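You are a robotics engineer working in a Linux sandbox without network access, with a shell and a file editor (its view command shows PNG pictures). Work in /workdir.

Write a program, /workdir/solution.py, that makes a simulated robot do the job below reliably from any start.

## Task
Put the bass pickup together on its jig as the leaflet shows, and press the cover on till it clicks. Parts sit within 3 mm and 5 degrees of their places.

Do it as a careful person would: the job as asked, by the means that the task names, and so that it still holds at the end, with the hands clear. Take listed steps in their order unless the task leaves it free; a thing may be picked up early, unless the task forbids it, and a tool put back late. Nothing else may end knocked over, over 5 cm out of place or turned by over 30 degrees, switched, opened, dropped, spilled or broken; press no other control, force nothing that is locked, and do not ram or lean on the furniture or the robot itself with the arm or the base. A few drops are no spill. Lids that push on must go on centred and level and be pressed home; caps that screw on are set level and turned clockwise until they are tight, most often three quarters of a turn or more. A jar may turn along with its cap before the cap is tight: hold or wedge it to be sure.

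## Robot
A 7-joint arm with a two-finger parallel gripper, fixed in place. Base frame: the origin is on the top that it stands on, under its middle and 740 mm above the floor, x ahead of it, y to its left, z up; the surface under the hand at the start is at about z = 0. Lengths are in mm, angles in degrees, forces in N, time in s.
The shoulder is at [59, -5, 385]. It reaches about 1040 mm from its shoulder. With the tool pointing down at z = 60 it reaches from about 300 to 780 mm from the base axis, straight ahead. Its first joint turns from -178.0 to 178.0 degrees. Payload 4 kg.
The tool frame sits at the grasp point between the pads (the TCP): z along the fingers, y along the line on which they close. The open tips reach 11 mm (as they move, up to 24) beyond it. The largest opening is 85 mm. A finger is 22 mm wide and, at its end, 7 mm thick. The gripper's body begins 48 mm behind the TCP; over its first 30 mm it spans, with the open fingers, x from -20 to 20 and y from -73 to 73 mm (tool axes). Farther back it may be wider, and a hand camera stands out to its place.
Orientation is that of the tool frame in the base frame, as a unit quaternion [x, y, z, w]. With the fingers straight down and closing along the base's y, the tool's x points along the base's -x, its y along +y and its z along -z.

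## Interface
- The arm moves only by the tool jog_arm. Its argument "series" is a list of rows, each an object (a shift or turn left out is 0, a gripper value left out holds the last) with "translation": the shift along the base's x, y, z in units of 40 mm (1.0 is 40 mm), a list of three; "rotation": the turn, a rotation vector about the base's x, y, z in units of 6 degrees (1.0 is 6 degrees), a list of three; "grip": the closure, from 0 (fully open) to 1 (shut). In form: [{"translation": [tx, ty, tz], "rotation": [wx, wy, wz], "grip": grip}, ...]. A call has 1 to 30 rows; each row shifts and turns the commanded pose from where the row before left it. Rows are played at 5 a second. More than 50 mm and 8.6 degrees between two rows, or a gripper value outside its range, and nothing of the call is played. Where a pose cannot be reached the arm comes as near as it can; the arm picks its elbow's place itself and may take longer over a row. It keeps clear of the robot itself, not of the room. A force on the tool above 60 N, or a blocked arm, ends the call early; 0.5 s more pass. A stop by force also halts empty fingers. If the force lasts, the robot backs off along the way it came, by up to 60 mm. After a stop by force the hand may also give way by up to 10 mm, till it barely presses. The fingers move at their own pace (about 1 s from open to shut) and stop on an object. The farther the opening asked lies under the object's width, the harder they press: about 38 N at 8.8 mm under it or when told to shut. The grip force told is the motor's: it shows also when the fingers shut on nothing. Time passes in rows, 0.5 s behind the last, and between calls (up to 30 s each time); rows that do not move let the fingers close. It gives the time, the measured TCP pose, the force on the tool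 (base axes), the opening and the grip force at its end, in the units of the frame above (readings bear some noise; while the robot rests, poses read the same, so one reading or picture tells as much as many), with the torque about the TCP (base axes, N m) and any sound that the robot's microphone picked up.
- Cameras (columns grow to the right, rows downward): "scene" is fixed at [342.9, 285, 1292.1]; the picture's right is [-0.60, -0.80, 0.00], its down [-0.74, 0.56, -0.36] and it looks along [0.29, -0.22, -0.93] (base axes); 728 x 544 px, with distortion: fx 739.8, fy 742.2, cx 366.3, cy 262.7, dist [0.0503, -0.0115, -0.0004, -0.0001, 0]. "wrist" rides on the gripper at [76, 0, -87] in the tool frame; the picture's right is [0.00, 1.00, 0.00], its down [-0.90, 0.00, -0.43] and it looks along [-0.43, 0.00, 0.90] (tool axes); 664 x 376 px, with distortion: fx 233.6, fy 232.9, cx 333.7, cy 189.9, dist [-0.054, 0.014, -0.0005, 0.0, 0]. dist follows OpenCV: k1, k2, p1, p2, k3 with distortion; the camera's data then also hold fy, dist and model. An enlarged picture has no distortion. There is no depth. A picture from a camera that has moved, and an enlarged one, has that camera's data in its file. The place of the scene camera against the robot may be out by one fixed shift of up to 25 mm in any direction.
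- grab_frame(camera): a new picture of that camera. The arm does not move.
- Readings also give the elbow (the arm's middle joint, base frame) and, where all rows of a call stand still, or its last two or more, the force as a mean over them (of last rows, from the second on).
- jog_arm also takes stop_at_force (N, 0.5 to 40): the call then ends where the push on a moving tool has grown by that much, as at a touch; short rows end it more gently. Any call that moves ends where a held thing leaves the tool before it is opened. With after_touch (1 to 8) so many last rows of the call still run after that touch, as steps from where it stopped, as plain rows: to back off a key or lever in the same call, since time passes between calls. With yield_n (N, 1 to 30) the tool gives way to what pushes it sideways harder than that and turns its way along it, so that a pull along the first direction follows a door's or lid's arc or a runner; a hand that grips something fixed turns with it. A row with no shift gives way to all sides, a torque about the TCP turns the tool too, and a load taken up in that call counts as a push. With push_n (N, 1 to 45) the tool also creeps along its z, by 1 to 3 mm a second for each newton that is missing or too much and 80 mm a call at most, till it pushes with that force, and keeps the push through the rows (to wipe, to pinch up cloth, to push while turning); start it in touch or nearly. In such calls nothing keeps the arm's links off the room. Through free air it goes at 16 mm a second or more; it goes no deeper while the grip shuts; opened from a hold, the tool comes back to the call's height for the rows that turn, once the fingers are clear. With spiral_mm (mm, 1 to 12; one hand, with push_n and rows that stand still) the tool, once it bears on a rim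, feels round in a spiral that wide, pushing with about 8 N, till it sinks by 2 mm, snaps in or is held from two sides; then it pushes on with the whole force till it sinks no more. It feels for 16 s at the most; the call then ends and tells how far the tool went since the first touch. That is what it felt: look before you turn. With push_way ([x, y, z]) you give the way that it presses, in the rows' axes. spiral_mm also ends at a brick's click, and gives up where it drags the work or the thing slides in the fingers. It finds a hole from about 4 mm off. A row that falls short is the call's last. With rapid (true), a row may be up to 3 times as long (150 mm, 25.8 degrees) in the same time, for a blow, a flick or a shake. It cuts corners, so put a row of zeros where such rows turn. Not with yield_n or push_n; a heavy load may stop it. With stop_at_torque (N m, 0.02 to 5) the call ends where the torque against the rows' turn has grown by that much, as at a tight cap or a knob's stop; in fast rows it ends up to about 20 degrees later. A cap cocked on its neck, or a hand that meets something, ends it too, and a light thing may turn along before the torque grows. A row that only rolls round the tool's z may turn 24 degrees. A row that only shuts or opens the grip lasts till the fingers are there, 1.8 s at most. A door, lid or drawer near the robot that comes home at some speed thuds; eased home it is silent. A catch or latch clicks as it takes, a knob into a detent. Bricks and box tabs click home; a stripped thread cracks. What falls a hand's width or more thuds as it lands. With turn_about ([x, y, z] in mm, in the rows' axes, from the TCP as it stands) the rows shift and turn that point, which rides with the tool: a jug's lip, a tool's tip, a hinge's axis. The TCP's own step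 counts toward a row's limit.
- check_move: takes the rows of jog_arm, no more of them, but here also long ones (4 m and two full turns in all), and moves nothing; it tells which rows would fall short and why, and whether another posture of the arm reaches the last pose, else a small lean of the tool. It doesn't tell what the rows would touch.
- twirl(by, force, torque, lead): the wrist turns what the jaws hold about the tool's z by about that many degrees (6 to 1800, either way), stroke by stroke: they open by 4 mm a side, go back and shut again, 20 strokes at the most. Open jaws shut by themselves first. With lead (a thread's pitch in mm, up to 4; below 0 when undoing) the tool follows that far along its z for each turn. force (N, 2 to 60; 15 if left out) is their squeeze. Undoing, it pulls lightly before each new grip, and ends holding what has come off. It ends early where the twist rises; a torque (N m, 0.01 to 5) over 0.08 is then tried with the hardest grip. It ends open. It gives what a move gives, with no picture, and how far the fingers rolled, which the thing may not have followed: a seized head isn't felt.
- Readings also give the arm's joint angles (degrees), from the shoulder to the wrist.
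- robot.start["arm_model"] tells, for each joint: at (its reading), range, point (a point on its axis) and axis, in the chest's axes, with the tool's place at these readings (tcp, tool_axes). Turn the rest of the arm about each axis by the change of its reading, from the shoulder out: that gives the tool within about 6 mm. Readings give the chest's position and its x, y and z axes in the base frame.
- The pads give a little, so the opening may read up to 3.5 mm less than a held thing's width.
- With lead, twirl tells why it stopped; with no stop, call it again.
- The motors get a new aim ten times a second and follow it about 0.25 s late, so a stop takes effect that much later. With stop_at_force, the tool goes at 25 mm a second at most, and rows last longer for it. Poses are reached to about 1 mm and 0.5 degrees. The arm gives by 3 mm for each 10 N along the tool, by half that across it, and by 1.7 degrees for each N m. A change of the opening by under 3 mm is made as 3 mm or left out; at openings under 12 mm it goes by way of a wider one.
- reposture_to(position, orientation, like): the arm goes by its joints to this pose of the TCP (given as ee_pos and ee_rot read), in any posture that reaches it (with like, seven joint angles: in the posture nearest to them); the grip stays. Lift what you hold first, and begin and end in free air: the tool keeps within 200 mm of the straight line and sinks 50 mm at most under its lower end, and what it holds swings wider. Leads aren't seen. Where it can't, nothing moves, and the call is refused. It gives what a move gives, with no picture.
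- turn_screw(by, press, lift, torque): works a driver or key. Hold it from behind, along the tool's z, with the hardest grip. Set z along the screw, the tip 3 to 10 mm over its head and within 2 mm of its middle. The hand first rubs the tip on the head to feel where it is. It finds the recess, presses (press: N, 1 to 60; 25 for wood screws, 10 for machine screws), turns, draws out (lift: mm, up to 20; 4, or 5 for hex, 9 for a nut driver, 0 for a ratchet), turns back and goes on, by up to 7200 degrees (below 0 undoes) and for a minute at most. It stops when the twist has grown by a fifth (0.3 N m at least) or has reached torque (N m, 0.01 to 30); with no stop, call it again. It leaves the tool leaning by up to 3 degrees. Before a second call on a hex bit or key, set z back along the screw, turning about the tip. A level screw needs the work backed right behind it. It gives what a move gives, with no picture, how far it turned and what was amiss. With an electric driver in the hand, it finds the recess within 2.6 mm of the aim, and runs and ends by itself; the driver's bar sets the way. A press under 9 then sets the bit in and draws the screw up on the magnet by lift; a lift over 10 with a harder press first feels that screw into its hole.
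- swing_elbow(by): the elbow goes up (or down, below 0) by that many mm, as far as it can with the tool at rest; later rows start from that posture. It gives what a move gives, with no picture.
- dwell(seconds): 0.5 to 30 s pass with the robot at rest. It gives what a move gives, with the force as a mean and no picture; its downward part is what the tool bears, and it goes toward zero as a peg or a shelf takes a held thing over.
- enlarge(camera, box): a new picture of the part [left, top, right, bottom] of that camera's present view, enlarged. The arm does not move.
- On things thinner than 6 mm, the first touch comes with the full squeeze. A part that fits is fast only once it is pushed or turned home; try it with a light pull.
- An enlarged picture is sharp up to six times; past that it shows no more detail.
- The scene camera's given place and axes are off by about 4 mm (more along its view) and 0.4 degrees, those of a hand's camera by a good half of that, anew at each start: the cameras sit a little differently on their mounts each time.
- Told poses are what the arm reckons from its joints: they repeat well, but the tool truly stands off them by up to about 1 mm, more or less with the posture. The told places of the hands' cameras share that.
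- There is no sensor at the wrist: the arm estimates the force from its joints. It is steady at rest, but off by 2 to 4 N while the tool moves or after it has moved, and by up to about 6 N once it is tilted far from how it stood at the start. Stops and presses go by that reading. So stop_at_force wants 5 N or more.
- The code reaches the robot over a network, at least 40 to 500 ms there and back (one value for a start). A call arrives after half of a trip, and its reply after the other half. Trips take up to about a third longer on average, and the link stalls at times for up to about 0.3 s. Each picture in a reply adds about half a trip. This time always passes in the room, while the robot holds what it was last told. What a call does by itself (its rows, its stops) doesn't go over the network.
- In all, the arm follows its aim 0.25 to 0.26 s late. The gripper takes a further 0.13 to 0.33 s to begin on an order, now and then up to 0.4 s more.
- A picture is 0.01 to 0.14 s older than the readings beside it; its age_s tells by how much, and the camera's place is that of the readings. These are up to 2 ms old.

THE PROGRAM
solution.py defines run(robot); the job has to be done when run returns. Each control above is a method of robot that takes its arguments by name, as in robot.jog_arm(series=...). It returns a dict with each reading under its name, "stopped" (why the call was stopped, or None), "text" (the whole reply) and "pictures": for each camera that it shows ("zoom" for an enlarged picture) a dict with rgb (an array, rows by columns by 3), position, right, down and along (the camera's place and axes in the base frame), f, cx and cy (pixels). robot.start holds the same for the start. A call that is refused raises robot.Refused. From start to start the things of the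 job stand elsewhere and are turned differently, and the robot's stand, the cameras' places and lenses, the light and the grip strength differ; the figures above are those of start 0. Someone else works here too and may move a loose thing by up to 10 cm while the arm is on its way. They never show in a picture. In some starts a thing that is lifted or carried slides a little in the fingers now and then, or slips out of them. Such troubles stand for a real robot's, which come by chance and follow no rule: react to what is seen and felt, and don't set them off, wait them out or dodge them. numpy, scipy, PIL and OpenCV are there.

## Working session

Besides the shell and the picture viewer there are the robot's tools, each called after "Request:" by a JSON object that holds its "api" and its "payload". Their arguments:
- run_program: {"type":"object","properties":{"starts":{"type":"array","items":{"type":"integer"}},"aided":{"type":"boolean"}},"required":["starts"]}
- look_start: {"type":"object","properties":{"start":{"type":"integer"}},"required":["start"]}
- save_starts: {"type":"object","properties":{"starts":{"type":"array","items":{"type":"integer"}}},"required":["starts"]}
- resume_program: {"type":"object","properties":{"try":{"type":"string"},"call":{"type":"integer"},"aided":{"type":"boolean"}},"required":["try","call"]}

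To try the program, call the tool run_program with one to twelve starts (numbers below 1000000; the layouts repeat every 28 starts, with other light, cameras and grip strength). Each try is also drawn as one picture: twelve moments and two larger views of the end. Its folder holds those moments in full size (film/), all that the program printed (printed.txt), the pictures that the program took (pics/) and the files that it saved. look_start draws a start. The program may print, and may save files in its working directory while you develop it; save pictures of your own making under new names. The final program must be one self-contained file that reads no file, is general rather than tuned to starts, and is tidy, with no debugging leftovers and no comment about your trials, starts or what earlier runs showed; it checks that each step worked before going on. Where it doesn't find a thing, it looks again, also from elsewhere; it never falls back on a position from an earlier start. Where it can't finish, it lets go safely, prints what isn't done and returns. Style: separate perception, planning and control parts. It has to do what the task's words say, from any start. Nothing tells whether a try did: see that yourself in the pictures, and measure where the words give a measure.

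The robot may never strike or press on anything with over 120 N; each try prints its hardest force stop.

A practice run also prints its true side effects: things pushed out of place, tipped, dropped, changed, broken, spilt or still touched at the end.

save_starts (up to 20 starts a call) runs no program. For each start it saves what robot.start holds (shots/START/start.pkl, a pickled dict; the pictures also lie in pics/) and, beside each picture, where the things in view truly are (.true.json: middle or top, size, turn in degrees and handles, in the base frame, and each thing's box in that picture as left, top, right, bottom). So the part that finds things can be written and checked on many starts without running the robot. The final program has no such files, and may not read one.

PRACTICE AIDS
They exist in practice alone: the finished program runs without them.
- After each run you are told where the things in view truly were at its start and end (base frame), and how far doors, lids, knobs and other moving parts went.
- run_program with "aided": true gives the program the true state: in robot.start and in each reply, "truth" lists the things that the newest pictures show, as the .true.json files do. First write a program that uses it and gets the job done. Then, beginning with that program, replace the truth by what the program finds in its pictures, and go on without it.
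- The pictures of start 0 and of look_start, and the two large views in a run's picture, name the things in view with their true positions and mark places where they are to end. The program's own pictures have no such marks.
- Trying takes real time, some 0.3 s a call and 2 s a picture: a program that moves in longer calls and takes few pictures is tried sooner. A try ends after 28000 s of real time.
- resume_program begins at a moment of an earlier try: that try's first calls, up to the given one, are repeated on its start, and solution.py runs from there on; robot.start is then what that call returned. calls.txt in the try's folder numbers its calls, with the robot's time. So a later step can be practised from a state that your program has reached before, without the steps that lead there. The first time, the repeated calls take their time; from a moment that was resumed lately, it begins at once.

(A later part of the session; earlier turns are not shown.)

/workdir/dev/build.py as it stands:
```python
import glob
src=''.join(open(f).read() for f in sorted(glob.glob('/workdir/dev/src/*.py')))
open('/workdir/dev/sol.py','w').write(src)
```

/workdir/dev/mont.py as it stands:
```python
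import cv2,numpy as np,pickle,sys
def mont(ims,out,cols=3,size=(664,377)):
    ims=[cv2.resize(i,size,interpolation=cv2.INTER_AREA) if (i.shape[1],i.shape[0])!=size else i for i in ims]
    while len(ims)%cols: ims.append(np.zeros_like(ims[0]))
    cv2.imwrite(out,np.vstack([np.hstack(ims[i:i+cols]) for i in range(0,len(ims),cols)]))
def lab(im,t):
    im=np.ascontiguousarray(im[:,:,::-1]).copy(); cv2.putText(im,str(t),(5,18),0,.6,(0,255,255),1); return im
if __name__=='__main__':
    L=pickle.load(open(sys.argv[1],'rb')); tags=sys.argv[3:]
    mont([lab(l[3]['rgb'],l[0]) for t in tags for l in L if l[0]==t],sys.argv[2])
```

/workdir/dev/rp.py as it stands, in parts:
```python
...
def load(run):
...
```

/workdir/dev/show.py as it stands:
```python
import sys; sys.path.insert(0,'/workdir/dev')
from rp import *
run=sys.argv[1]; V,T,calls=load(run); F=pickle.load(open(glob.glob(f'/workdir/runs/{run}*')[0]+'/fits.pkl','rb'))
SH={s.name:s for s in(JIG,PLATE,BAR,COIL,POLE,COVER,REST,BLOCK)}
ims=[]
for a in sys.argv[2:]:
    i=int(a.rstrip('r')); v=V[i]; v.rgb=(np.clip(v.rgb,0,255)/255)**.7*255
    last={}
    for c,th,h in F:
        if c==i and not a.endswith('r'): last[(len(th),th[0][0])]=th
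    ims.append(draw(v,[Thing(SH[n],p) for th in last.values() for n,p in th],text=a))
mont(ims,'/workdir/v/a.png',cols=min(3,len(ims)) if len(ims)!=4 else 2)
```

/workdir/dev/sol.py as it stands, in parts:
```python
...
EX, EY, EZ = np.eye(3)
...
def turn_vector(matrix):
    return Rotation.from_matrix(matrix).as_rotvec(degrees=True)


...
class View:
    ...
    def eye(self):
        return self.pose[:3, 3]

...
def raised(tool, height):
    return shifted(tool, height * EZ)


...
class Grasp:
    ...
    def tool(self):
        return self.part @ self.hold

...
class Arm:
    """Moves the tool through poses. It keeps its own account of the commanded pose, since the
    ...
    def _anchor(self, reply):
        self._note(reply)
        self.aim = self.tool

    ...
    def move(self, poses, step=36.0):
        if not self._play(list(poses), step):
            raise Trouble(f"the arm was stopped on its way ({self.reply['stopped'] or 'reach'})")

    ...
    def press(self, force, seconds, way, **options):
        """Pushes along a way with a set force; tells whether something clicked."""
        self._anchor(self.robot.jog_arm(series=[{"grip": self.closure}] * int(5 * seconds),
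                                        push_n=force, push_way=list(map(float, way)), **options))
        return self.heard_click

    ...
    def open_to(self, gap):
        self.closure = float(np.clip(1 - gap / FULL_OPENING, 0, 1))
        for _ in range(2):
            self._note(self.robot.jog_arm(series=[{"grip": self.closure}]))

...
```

View /workdir/start0/pics/000_scene.png

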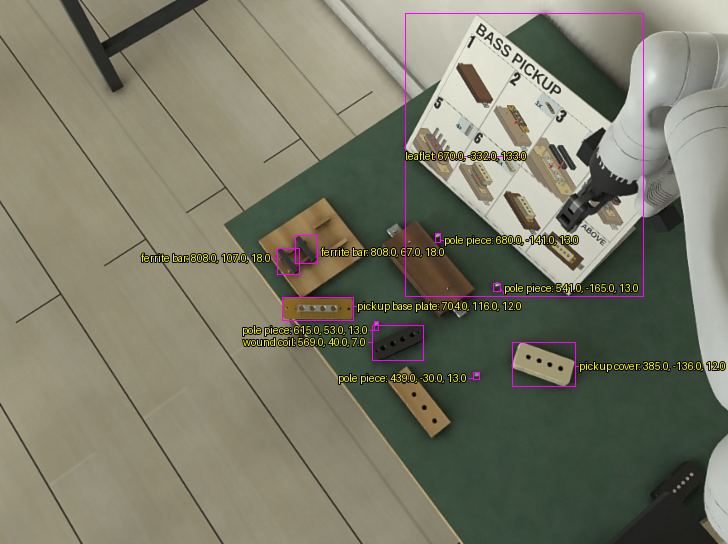

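```bash
cd /workdir; sed -n '88,96p' runs/010_start0/calls.txt | cut -c1-200; cat > solution.py <<'E'
import sys; sys.path.insert(0,'/workdir/dev')
from sol import *
import time
def run(robot):
    arm=Arm(robot); arm.closure=1.0
    print(arm.tool[:3,3], arm.reply['wrist_force'], arm.reply['clock'])
    arm.press(10,1,-EZ,spiral_mm=2)
    print(arm.reply['text'])
    arm.open_to(16); arm.move([raised(arm.aim,35)],step=12); arm.open_to(85)
    r=robot.grab_frame(camera='wrist')
    print([(t['name'],t['centre'],t['foot_top_z']) for t in r['truth'] if 'bar' in t['name'] or 'plate' in t['name']])
E
```

```text
88 129.7 s jog_arm
89 130.8 s jog_arm
90 131.8 s jog_arm
91 132.8 s jog_arm
92 134.5 s jog_arm
93 135.7 s jog_arm
94 136.6 s jog_arm
95 138.0 s jog_arm
96 139.8 s jog_arm
```

Request:
{"api": "resume_program", "payload": {"try": "010_start0", "call": 92, "aided": true}}

```text
start 0: the program ran to its end; ended at 159 s after 7 calls; force stops 0; side effects: none; picture: runs/011_start0/film.png
truly, at the start (base frame, mm): pickup base plate middle [704.0, 116.0, 12.0], turned 52.0 degrees; ferrite bar middle [808.0, 67.0, 18.0], turned 179.0 degrees; ferrite bar middle [808.0, 107.0, 18.0], turned 179.0 degrees; pole piece middle [439.0, -30.0, 13.0], turned 9.0 degrees; pole piece middle [615.0, 53.0, 13.0], turned -152.0 degrees; pole piece middle [541.0, -165.0, 13.0], turned 51.0 degrees; pole piece middle [680.0, -141.0, 13.0], turned 152.0 degrees; wound coil middle [569.0, 40.0, 7.0], turned 77.0 degrees; pickup cover middle [385.0, -136.0, 12.0], turned 32.0 degrees; leaflet middle [670.0, -332.0, 133.0], turned -174.0 degrees
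truly, at the end (base frame, mm): pickup base plate middle [645.0, -90.0, 29.0], turned 0.0 degrees; ferrite bar middle [647.0, -78.0, 27.0], turned 180.0 degrees; ferrite bar middle [645.0, -102.0, 26.0], turned -180.0 degrees; pole piece middle [439.0, -30.0, 13.0], turned 9.0 degrees; pole piece middle [615.0, 53.0, 13.0], turned -152.0 degrees; pole piece middle [541.0, -165.0, 13.0], turned 51.0 degrees; pole piece middle [680.0, -141.0, 13.0], turned 152.0 degrees; wound coil middle [569.0, 40.0, 7.0], turned 77.0 degrees; pickup cover middle [385.0, -136.0, 12.0], turned 32.0 degrees; parts rest middle [808.0, 52.0, 8.0], turned 179.0 degrees; leaflet middle [670.0, -332.0, 133.0], turned -174.0 degrees; drilled block middle [465.0, 75.0, 7.0], turned 180.0 degrees
[648.9 -77.8  51.9] [-0.6, -0.4, 3.2] 134.5
clock: 151.7
ee_pos: [650.0, -77.6, 51.5]
ee_rot: [0.996, -0.002, 0.089, 0.002]
wrist_force: [-3.3, -2.8, 10.3]
mean force: [-1.57, -1.59, 9.87]
wrist_torque: [0.21, -0.06, 0.03]
finger_gap: 9.9
finger_force: 37.5
joint angles: [-10.6, 57.8, -4.1, 86.2, 5.1, 26.0, 4.1]
elbow: [409.0, -71.0, 609.0]
joints allow a turn about the tool's z of: [230.0, -210.0]
the tool went since the first touch: [0.1, 0.3, -0.3]
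chest position: [-0.0, 0.1, 384.9]
chest axes: [[1.0, 0.0, 0.0002], [0.0, 1.0, 0.0], [-0.0002, 0.0, 1.0]]
[('pickup base plate', [645.0, -90.0, 29.0], [20.0, 37.0]), ('ferrite bar', [647.0, -78.0, 27.0], [22.0, 32.0]), ('ferrite bar', [645.0, -102.0, 26.0], [22.0, 30.0])]
```

```bash
cd /workdir; python3 dev/show.py 010_start0 85r 86r 98r 98
```

```text
(no output)
```

View /workdir/v/a.png

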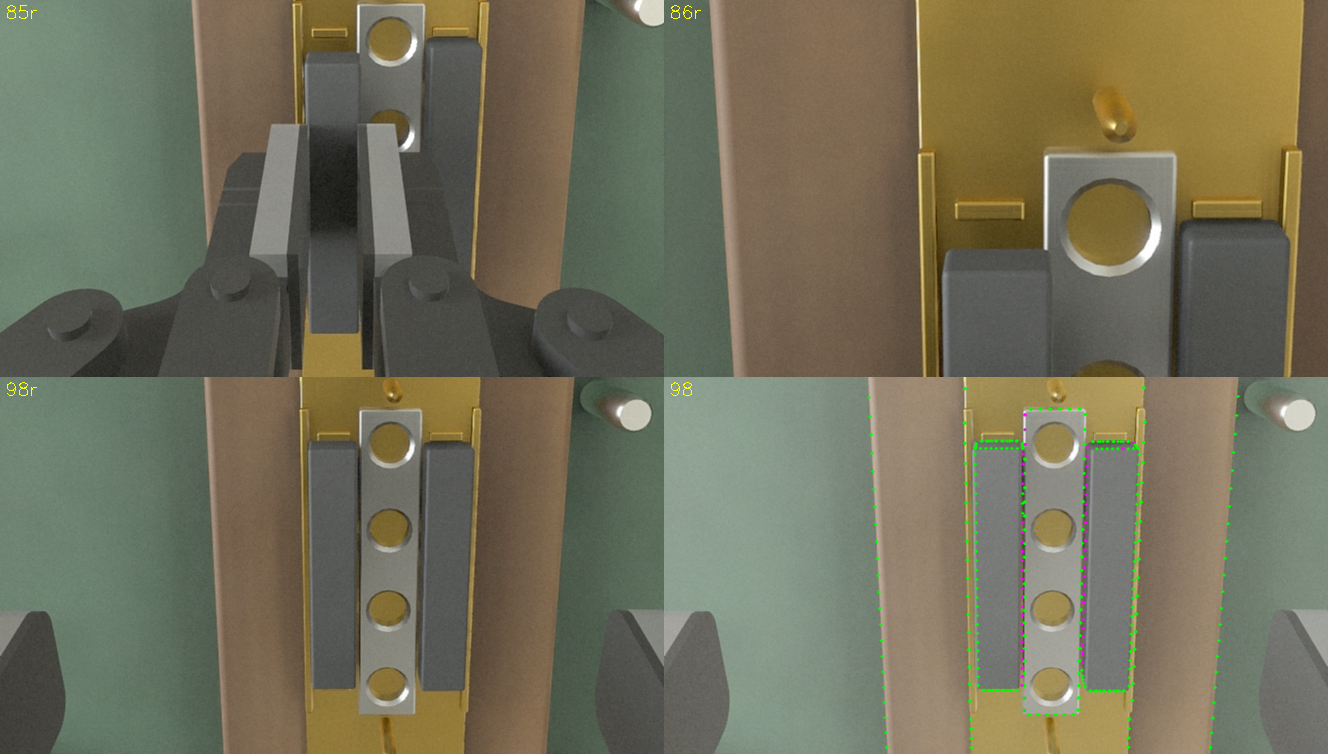

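```bash
cd /workdir; cat > solution.py <<'E'
import sys; sys.path.insert(0,'/workdir/dev')
from sol import *
def run(robot):
    arm=Arm(robot); arm.closure=1.0
    def show(r): 
        print(r['clock'],r['ee_pos'],r['wrist_force'],r['wrist_torque'],r['stopped'],[(t['centre'],t['foot_top_z']) for t in robot.grab_frame(camera='wrist')['truth'] if 'bar' in t['name'] or 'plate' in t['name']])
    for xs in ([0,0,0],[1,1,0],[-1,-1,0],[-1,-1,0],[-1,0,0],[1,1,1,0]):
        r=robot.jog_arm(series=[{'translation':[x/40,0,0],'grip':1} for x in xs],push_n=7,push_way=[0,0,-1]); show(r)
    arm._anchor(r)
    arm.open_to(16); arm.move([raised(arm.aim,35)],step=12); show(arm.reply)
E
```

```text
(no output)
```

Request:
{"api": "resume_program", "payload": {"try": "010_start0", "call": 92, "aided": true}}

```text
start 0: the program ran to its end; ended at 148 s after 16 calls; force stops 0; side effects: none; picture: runs/012_start0/film.png
truly, at the start (base frame, mm): pickup base plate middle [704.0, 116.0, 12.0], turned 52.0 degrees; ferrite bar middle [808.0, 67.0, 18.0], turned 179.0 degrees; ferrite bar middle [808.0, 107.0, 18.0], turned 179.0 degrees; pole piece middle [439.0, -30.0, 13.0], turned 9.0 degrees; pole piece middle [615.0, 53.0, 13.0], turned -152.0 degrees; pole piece middle [541.0, -165.0, 13.0], turned 51.0 degrees; pole piece middle [680.0, -141.0, 13.0], turned 152.0 degrees; wound coil middle [569.0, 40.0, 7.0], turned 77.0 degrees; pickup cover middle [385.0, -136.0, 12.0], turned 32.0 degrees; leaflet middle [670.0, -332.0, 133.0], turned -174.0 degrees
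truly, at the end (base frame, mm): pickup base plate middle [645.0, -90.0, 29.0], turned 0.0 degrees; ferrite bar middle [647.0, -78.0, 27.0], turned 180.0 degrees; ferrite bar middle [645.0, -102.0, 26.0], turned 180.0 degrees; pole piece middle [439.0, -30.0, 13.0], turned 9.0 degrees; pole piece middle [615.0, 53.0, 13.0], turned -152.0 degrees; pole piece middle [541.0, -165.0, 13.0], turned 51.0 degrees; pole piece middle [680.0, -141.0, 13.0], turned 152.0 degrees; wound coil middle [569.0, 40.0, 7.0], turned 77.0 degrees; pickup cover middle [385.0, -136.0, 12.0], turned 32.0 degrees; parts rest middle [808.0, 52.0, 8.0], turned 179.0 degrees; leaflet middle [670.0, -332.0, 133.0], turned -174.0 degrees; drilled block middle [465.0, 75.0, 7.0], turned 180.0 degrees
135.7 [649.3, -77.8, 51.8] [-1.5, -0.4, 5.9] [0.13, -0.03, 0.15] None [([645.0, -90.0, 29.0], [20.0, 37.0]), ([647.0, -78.0, 28.0], [24.0, 32.0]), ([646.0, -102.0, 26.0], [22.0, 30.0])]
137.2 [651.3, -77.9, 51.9] [-2.0, -0.5, 6.2] [0.05, -0.03, 0.07] None [([645.0, -90.0, 29.0], [20.0, 37.0]), ([649.0, -78.0, 28.0], [24.0, 32.0]), ([646.0, -102.0, 26.0], [22.0, 30.0])]
138.6 [650.5, -77.8, 51.7] [-0.4, -0.4, 6.4] [0.09, -0.09, 0.05] None [([645.0, -90.0, 29.0], [20.0, 37.0]), ([649.0, -78.0, 28.0], [23.0, 32.0]), ([646.0, -102.0, 26.0], [22.0, 30.0])]
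140.1 [649.4, -77.8, 51.8] [0.8, -0.6, 5.7] [0.22, -0.09, 0.05] None [([645.0, -90.0, 29.0], [20.0, 37.0]), ([647.0, -78.0, 28.0], [23.0, 32.0]), ([646.0, -102.0, 26.0], [22.0, 30.0])]
141.5 [648.9, -77.8, 51.6] [1.3, -0.4, 6.8] [0.18, -0.05, 0.09] None [([645.0, -90.0, 29.0], [20.0, 37.0]), ([647.0, -78.0, 27.0], [23.0, 32.0]), ([645.0, -102.0, 26.0], [22.0, 30.0])]
143.2 [649.1, -78.0, 51.8] [-2.7, -0.1, 8.1] [0.21, -0.06, 0.02] None [([645.0, -90.0, 29.0], [20.0, 37.0]), ([647.0, -78.0, 28.0], [23.0, 32.0]), ([645.0, -102.0, 26.0], [22.0, 30.0])]
147.6 [648.7, -77.7, 83.9] [-1.5, -1.2, 0.9] [0.31, -0.11, 0.01] None [([645.0, -90.0, 29.0], [20.0, 37.0]), ([647.0, -78.0, 27.0], [22.0, 32.0]), ([645.0, -102.0, 26.0], [22.0, 30.0])]
```

```bash
cd /workdir; cat > solution.py <<'E'
import sys; sys.path.insert(0,'/workdir/dev')
from sol import *
def run(robot):
    arm=Arm(robot); arm.closure=1.0
    def show(r): 
        print(r['clock'],r['ee_pos'],r['wrist_force'],r['wrist_torque'],r['stopped'],[(t['centre'],t['foot_top_z']) for t in robot.grab_frame(camera='wrist')['truth'] if 'bar' in t['name'] or 'plate' in t['name']][1])
    for xs in ([0,1,1,1,0,0,-1,-1,-1,-1,-1,-1,0,0,0],[1,1,1,1,0,0],[-1,-1,-1,-1,0,0]):
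        r=robot.jog_arm(series=[{'translation':[x/40,0,0],'grip':1} for x in xs],push_n=6,push_way=[0,0,-1]); show(r)
    arm._anchor(r)
    arm.open_to(16); arm.move([raised(arm.aim,35)],step=12); show(arm.reply)
E
```

```text
(no output)
```

Request:
{"api": "resume_program", "payload": {"try": "010_start0", "call": 92, "aided": true}}

```text
start 0: the program ran to its end; ended at 147 s after 10 calls; force stops 0; side effects: none; picture: runs/013_start0/film.png
truly, at the start (base frame, mm): pickup base plate middle [704.0, 116.0, 12.0], turned 52.0 degrees; ferrite bar middle [808.0, 67.0, 18.0], turned 179.0 degrees; ferrite bar middle [808.0, 107.0, 18.0], turned 179.0 degrees; pole piece middle [439.0, -30.0, 13.0], turned 9.0 degrees; pole piece middle [615.0, 53.0, 13.0], turned -152.0 degrees; pole piece middle [541.0, -165.0, 13.0], turned 51.0 degrees; pole piece middle [680.0, -141.0, 13.0], turned 152.0 degrees; wound coil middle [569.0, 40.0, 7.0], turned 77.0 degrees; pickup cover middle [385.0, -136.0, 12.0], turned 32.0 degrees; leaflet middle [670.0, -332.0, 133.0], turned -174.0 degrees
truly, at the end (base frame, mm): pickup base plate middle [645.0, -90.0, 29.0], turned 0.0 degrees; ferrite bar middle [646.0, -78.0, 26.0], turned 180.0 degrees; ferrite bar middle [646.0, -103.0, 26.0], turned 180.0 degrees; pole piece middle [439.0, -30.0, 13.0], turned 9.0 degrees; pole piece middle [615.0, 53.0, 13.0], turned -152.0 degrees; pole piece middle [541.0, -165.0, 13.0], turned 51.0 degrees; pole piece middle [680.0, -141.0, 13.0], turned 152.0 degrees; wound coil middle [569.0, 40.0, 7.0], turned 77.0 degrees; pickup cover middle [385.0, -136.0, 12.0], turned 32.0 degrees; parts rest middle [808.0, 52.0, 8.0], turned 179.0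 degrees; leaflet middle [670.0, -332.0, 133.0], turned -174.0 degrees; drilled block middle [465.0, 75.0, 7.0], turned 180.0 degrees
138.1 [648.4, -77.8, 51.7] [-0.8, -0.9, 5.8] [0.27, -0.15, 0.05] None ([646.0, -78.0, 28.0], [23.0, 32.0])
140.2 [650.3, -77.9, 51.9] [-2.4, -1.5, 5.4] [0.21, -0.07, 0.01] None ([648.0, -78.0, 28.0], [24.0, 32.0])
142.2 [647.8, -77.7, 51.6] [-0.1, -0.7, 5.8] [0.18, 0.17, -0.04] None ([646.0, -78.0, 27.0], [23.0, 32.0])
146.6 [646.0, -77.4, 84.2] [-0.9, -1.7, 1.7] [0.31, -0.08, -0.07] None ([646.0, -78.0, 26.0], [22.0, 30.0])
```

```bash
cd /workdir; cat > dev/t1.py <<'E'
from rp import *
V,T,calls=load('010_start0')
for a,b in ((54,63),(74,81),(83,93)):
  for i in range(a,b):
    n,k,r=calls[i-1]
    if n=='jog_arm':
        d=np.sum([x.get('translation',[0,0,0]) for x in k['series']],0)*40
        w=np.sum([x.get('rotation',[0,0,0]) for x in k['series']],0)*6
        print(i,len(k['series']),d.round(2),w.round(2),r['ee_pos'],turn_vector(Rotation.from_quat(r['ee_rot']).as_matrix()@DOWN).round(1))
  print()
E
cd dev; python3 t1.py
```

```text
54 3 [ 0.  0. 20.] [0. 0. 0.] [811.0, 106.6, 61.9] [ -0.2 -10.1  -1. ]
55 15 [-163.1  -209.1    -2.18] [0.02 0.05 1.04] [647.6, -102.4, 59.5] [  0.1 -10.2   0.1]
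58 2 [ 0.    0.14 -3.59] [ 0.01 -0.24 -0.45] [647.5, -102.3, 56.4] [  0.1 -10.2   0.1]
59 2 [ 0.16  0.44 -0.  ] [0. 0. 0.] [647.6, -102.3, 56.5] [  0.1 -10.2   0.1]
60 2 [0.08 0.44 0.  ] [0. 0. 0.] [648.1, -101.2, 55.9] [  0.1 -10.2   0.1]
61 2 [-0.38 -0.55  0.  ] [0. 0. 0.] [647.2, -102.0, 56.2] [  0.1 -10.2   0.1]
62 5 [ 0.    0.   -6.62] [0. 0. 0.] [648.0, -102.3, 51.6] [  0.1 -10.3   0.1]

75 1 [0 0 0] [0 0 0] [810.1, 66.3, 79.2] [ 0.  -9.9 -0.7]
76 1 [0 0 0] [0 0 0] [810.1, 66.3, 79.2] [ 0.  -9.9 -0.7]
77 2 [  0.06  -0.04 -11.41] [-0.01 -0.    0.01] [810.2, 65.4, 67.4] [ 0.  -9.9 -0.7]
78 2 [0.03 1.39 0.  ] [0. 0. 0.] [810.7, 68.0, 68.6] [ 0.  -9.9 -0.7]
79 2 [-0.42 -0.95  0.  ] [0. 0. 0.] [810.0, 67.1, 68.5] [ 0.  -9.9 -0.7]
80 8 [ -0.     0.   -25.67] [0. 0. 0.] [810.1, 66.5, 42.1] [ 0.  -9.9 -0.7]

83 3 [ 0.  0. 20.] [0. 0. 0.] [810.3, 66.7, 62.9] [  0.  -10.   -0.7]
84 13 [-161.54 -145.4    -2.2 ] [-0.06  0.34  0.78] [648.2, -78.3, 60.3] [-0.3 -9.6 -0.1]
87 2 [-0.26  0.34 -3.39] [ 0.   -0.27 -0.07] [648.3, -78.5, 56.7] [  0.2 -10.   -0.2]
88 2 [-0.24  0.74 -0.  ] [0. 0. 0.] [647.3, -78.0, 56.7] [  0.2 -10.   -0.2]
89 2 [ 0.66  0.29 -0.  ] [0. 0. 0.] [648.1, -77.1, 56.8] [  0.2 -10.   -0.2]
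90 2 [-0.06 -0.52  0.  ] [0. 0. 0.] [648.6, -77.7, 56.3] [  0.2 -10.   -0.2]
91 2 [0. 0. 0.] [0. 0. 0.] [648.7, -77.7, 56.5] [  0.2 -10.   -0.2]
92 5 [ 0.    0.   -6.63] [0. 0. 0.] [648.9, -77.8, 52.1] [  0.2 -10.   -0.2]
```

```bash
cd /workdir; cat > solution.py <<'E'
import sys; sys.path.insert(0,'/workdir/dev')
from sol import *
import pickle
def run(robot):
    out=[]; c=np.zeros(3)
    def go(d):
        nonlocal c
        r=robot.jog_arm(series=[{'translation':list(np.array(d)/40),'grip':1},{'grip':1}]); c=c+d
        out.append((c.copy(),r['ee_pos'],r['joint angles']))
    go([0,0,12.])
    for ax in range(3):
        for i in range(14): go(np.eye(3)[ax]*0.3)
        for i in range(14): go(-np.eye(3)[ax]*0.3)
    pickle.dump(out,open('o.pkl','wb'))
E
```

```text
(no output)
```

Request:
{"api": "resume_program", "payload": {"try": "010_start0", "call": 91}}

```text
start 0: the program ran to its end; ended at 221 s after 85 calls; force stops 0; side effects: pk magnet0 is still touched; picture: runs/014_start0/film.png
truly, at the start (base frame, mm): pickup base plate middle [704.0, 116.0, 12.0], turned 52.0 degrees; ferrite bar middle [808.0, 67.0, 18.0], turned 179.0 degrees; ferrite bar middle [808.0, 107.0, 18.0], turned 179.0 degrees; pole piece middle [439.0, -30.0, 13.0], turned 9.0 degrees; pole piece middle [615.0, 53.0, 13.0], turned -152.0 degrees; pole piece middle [541.0, -165.0, 13.0], turned 51.0 degrees; pole piece middle [680.0, -141.0, 13.0], turned 152.0 degrees; wound coil middle [569.0, 40.0, 7.0], turned 77.0 degrees; pickup cover middle [385.0, -136.0, 12.0], turned 32.0 degrees; leaflet middle [670.0, -332.0, 133.0], turned -174.0 degrees
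truly, at the end (base frame, mm): pickup base plate middle [645.0, -90.0, 29.0], turned 0.0 degrees; ferrite bar middle [646.0, -78.0, 43.0], turned 180.0 degrees; ferrite bar middle [646.0, -102.0, 26.0], turned 180.0 degrees; pole piece middle [439.0, -30.0, 13.0], turned 9.0 degrees; pole piece middle [615.0, 53.0, 13.0], turned -152.0 degrees; pole piece middle [541.0, -165.0, 13.0], turned 51.0 degrees; pole piece middle [680.0, -141.0, 13.0], turned 152.0 degrees; wound coil middle [569.0, 40.0, 7.0], turned 77.0 degrees; pickup cover middle [385.0, -136.0, 12.0], turned 32.0 degrees; parts rest middle [808.0, 52.0, 8.0], turned 179.0 degrees; drilled block middle [465.0, 75.0, 7.0], turned 180.0 degrees; leaflet middle [670.0, -332.0, 133.0], turned -174.0 degrees
```

```bash
cd /workdir; python3 -c "
import pickle,numpy as np
np.set_printoptions(suppress=True,precision=1,linewidth=200)
o=pickle.load(open('runs/014_start0/o.pkl','rb'))
C=np.array([x[0] for x in o]);P=np.array([x[1] for x in o]); P-=P[0]; C-=C[0]
for a in range(3):
    s=slice(1+28*a,29+28*a); print('cmd',C[s,a]); 
    for k in range(3): print('xyz'[k],'  ',P[s,k])
"
```

```text
cmd [0.3 0.6 0.9 1.2 1.5 1.8 2.1 2.4 2.7 3.  3.3 3.6 3.9 4.2 3.9 3.6 3.3 3.  2.7 2.4 2.1 1.8 1.5 1.2 0.9 0.6 0.3 0. ]
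x    [0.5 0.7 0.7 1.6 1.7 1.6 3.2 3.3 3.2 3.2 3.6 3.7 4.6 4.7 4.7 4.7 3.8 3.8 3.2 3.2 2.6 2.6 2.6 2.6 1.3 1.3 1.3 1.3]
y    [-0.2 -0.5 -0.5 -0.3 -0.3 -0.3  0.2  0.2  0.2  0.2 -0.2 -0.2  0.  -0.1 -0.1 -0.1  0.4  0.4 -0.5 -0.5  0.1  0.   0.   0.  -0.1  0.  -0.1 -0.1]
z    [-0.4  0.   0.  -0.3 -0.2 -0.2 -0.4 -0.3 -0.3 -0.3 -0.5 -0.2 -0.4 -0.1 -0.1 -0.1 -0.3 -0.4 -0.5 -0.5 -0.7 -0.8 -0.7 -0.7 -0.5 -0.7 -0.6 -0.6]
cmd [0.3 0.6 0.9 1.2 1.5 1.8 2.1 2.4 2.7 3.  3.3 3.6 3.9 4.2 3.9 3.6 3.3 3.  2.7 2.4 2.1 1.8 1.5 1.2 0.9 0.6 0.3 0. ]
x    [1.3 0.4 0.4 0.4 0.9 0.8 0.8 0.4 0.5 0.5 0.5 0.5 0.4 0.4 0.4 0.4 0.4 0.5 0.5 0.5 0.6 0.7 0.2 0.2 0.6 0.7 0.4 0.4]
y    [-0.1  0.5  0.5  0.4  1.5  1.4  1.4  2.8  2.7  2.7  2.7  2.7  4.2  4.1  4.1  4.1  2.8  2.8  2.8  2.8  2.4  2.3  1.7  1.7  1.   1.   0.1  0.2]
z    [-0.6 -0.5 -0.6 -0.5  0.2  0.   0.   0.   0.   0.   0.   0.  -0.3 -0.3 -0.4 -0.3 -0.4 -0.3 -0.3 -0.3 -0.5 -0.6 -0.6 -0.7 -0.7 -0.6 -0.8 -0.8]
cmd [0.3 0.6 0.9 1.2 1.5 1.8 2.1 2.4 2.7 3.  3.3 3.6 3.9 4.2 3.9 3.6 3.3 3.  2.7 2.4 2.1 1.8 1.5 1.2 0.9 0.6 0.3 0. ]
x    [0.4 0.4 0.4 0.3 0.2 0.2 0.5 0.4 0.4 0.3 0.2 0.2 0.4 0.3 0.3 0.3 0.3 0.4 0.4 0.4 0.4 0.4 0.4 0.4 0.2 0.3 0.3 0.4]
y    [0.1 0.1 0.1 0.3 0.3 0.3 0.1 0.1 0.1 0.2 0.2 0.2 0.1 0.1 0.1 0.1 0.  0.  0.  0.  0.3 0.3 0.3 0.3 0.5 0.5 0.5 0.1]
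z    [ 0.1  0.   0.   1.   0.9  0.9  2.1  2.   2.   3.1  3.   3.   3.8  3.6  3.7  3.7  2.5  2.7  2.7  2.7  1.5  1.7  1.7  1.7 -0.1  0.  -0.1 -1. ]
```

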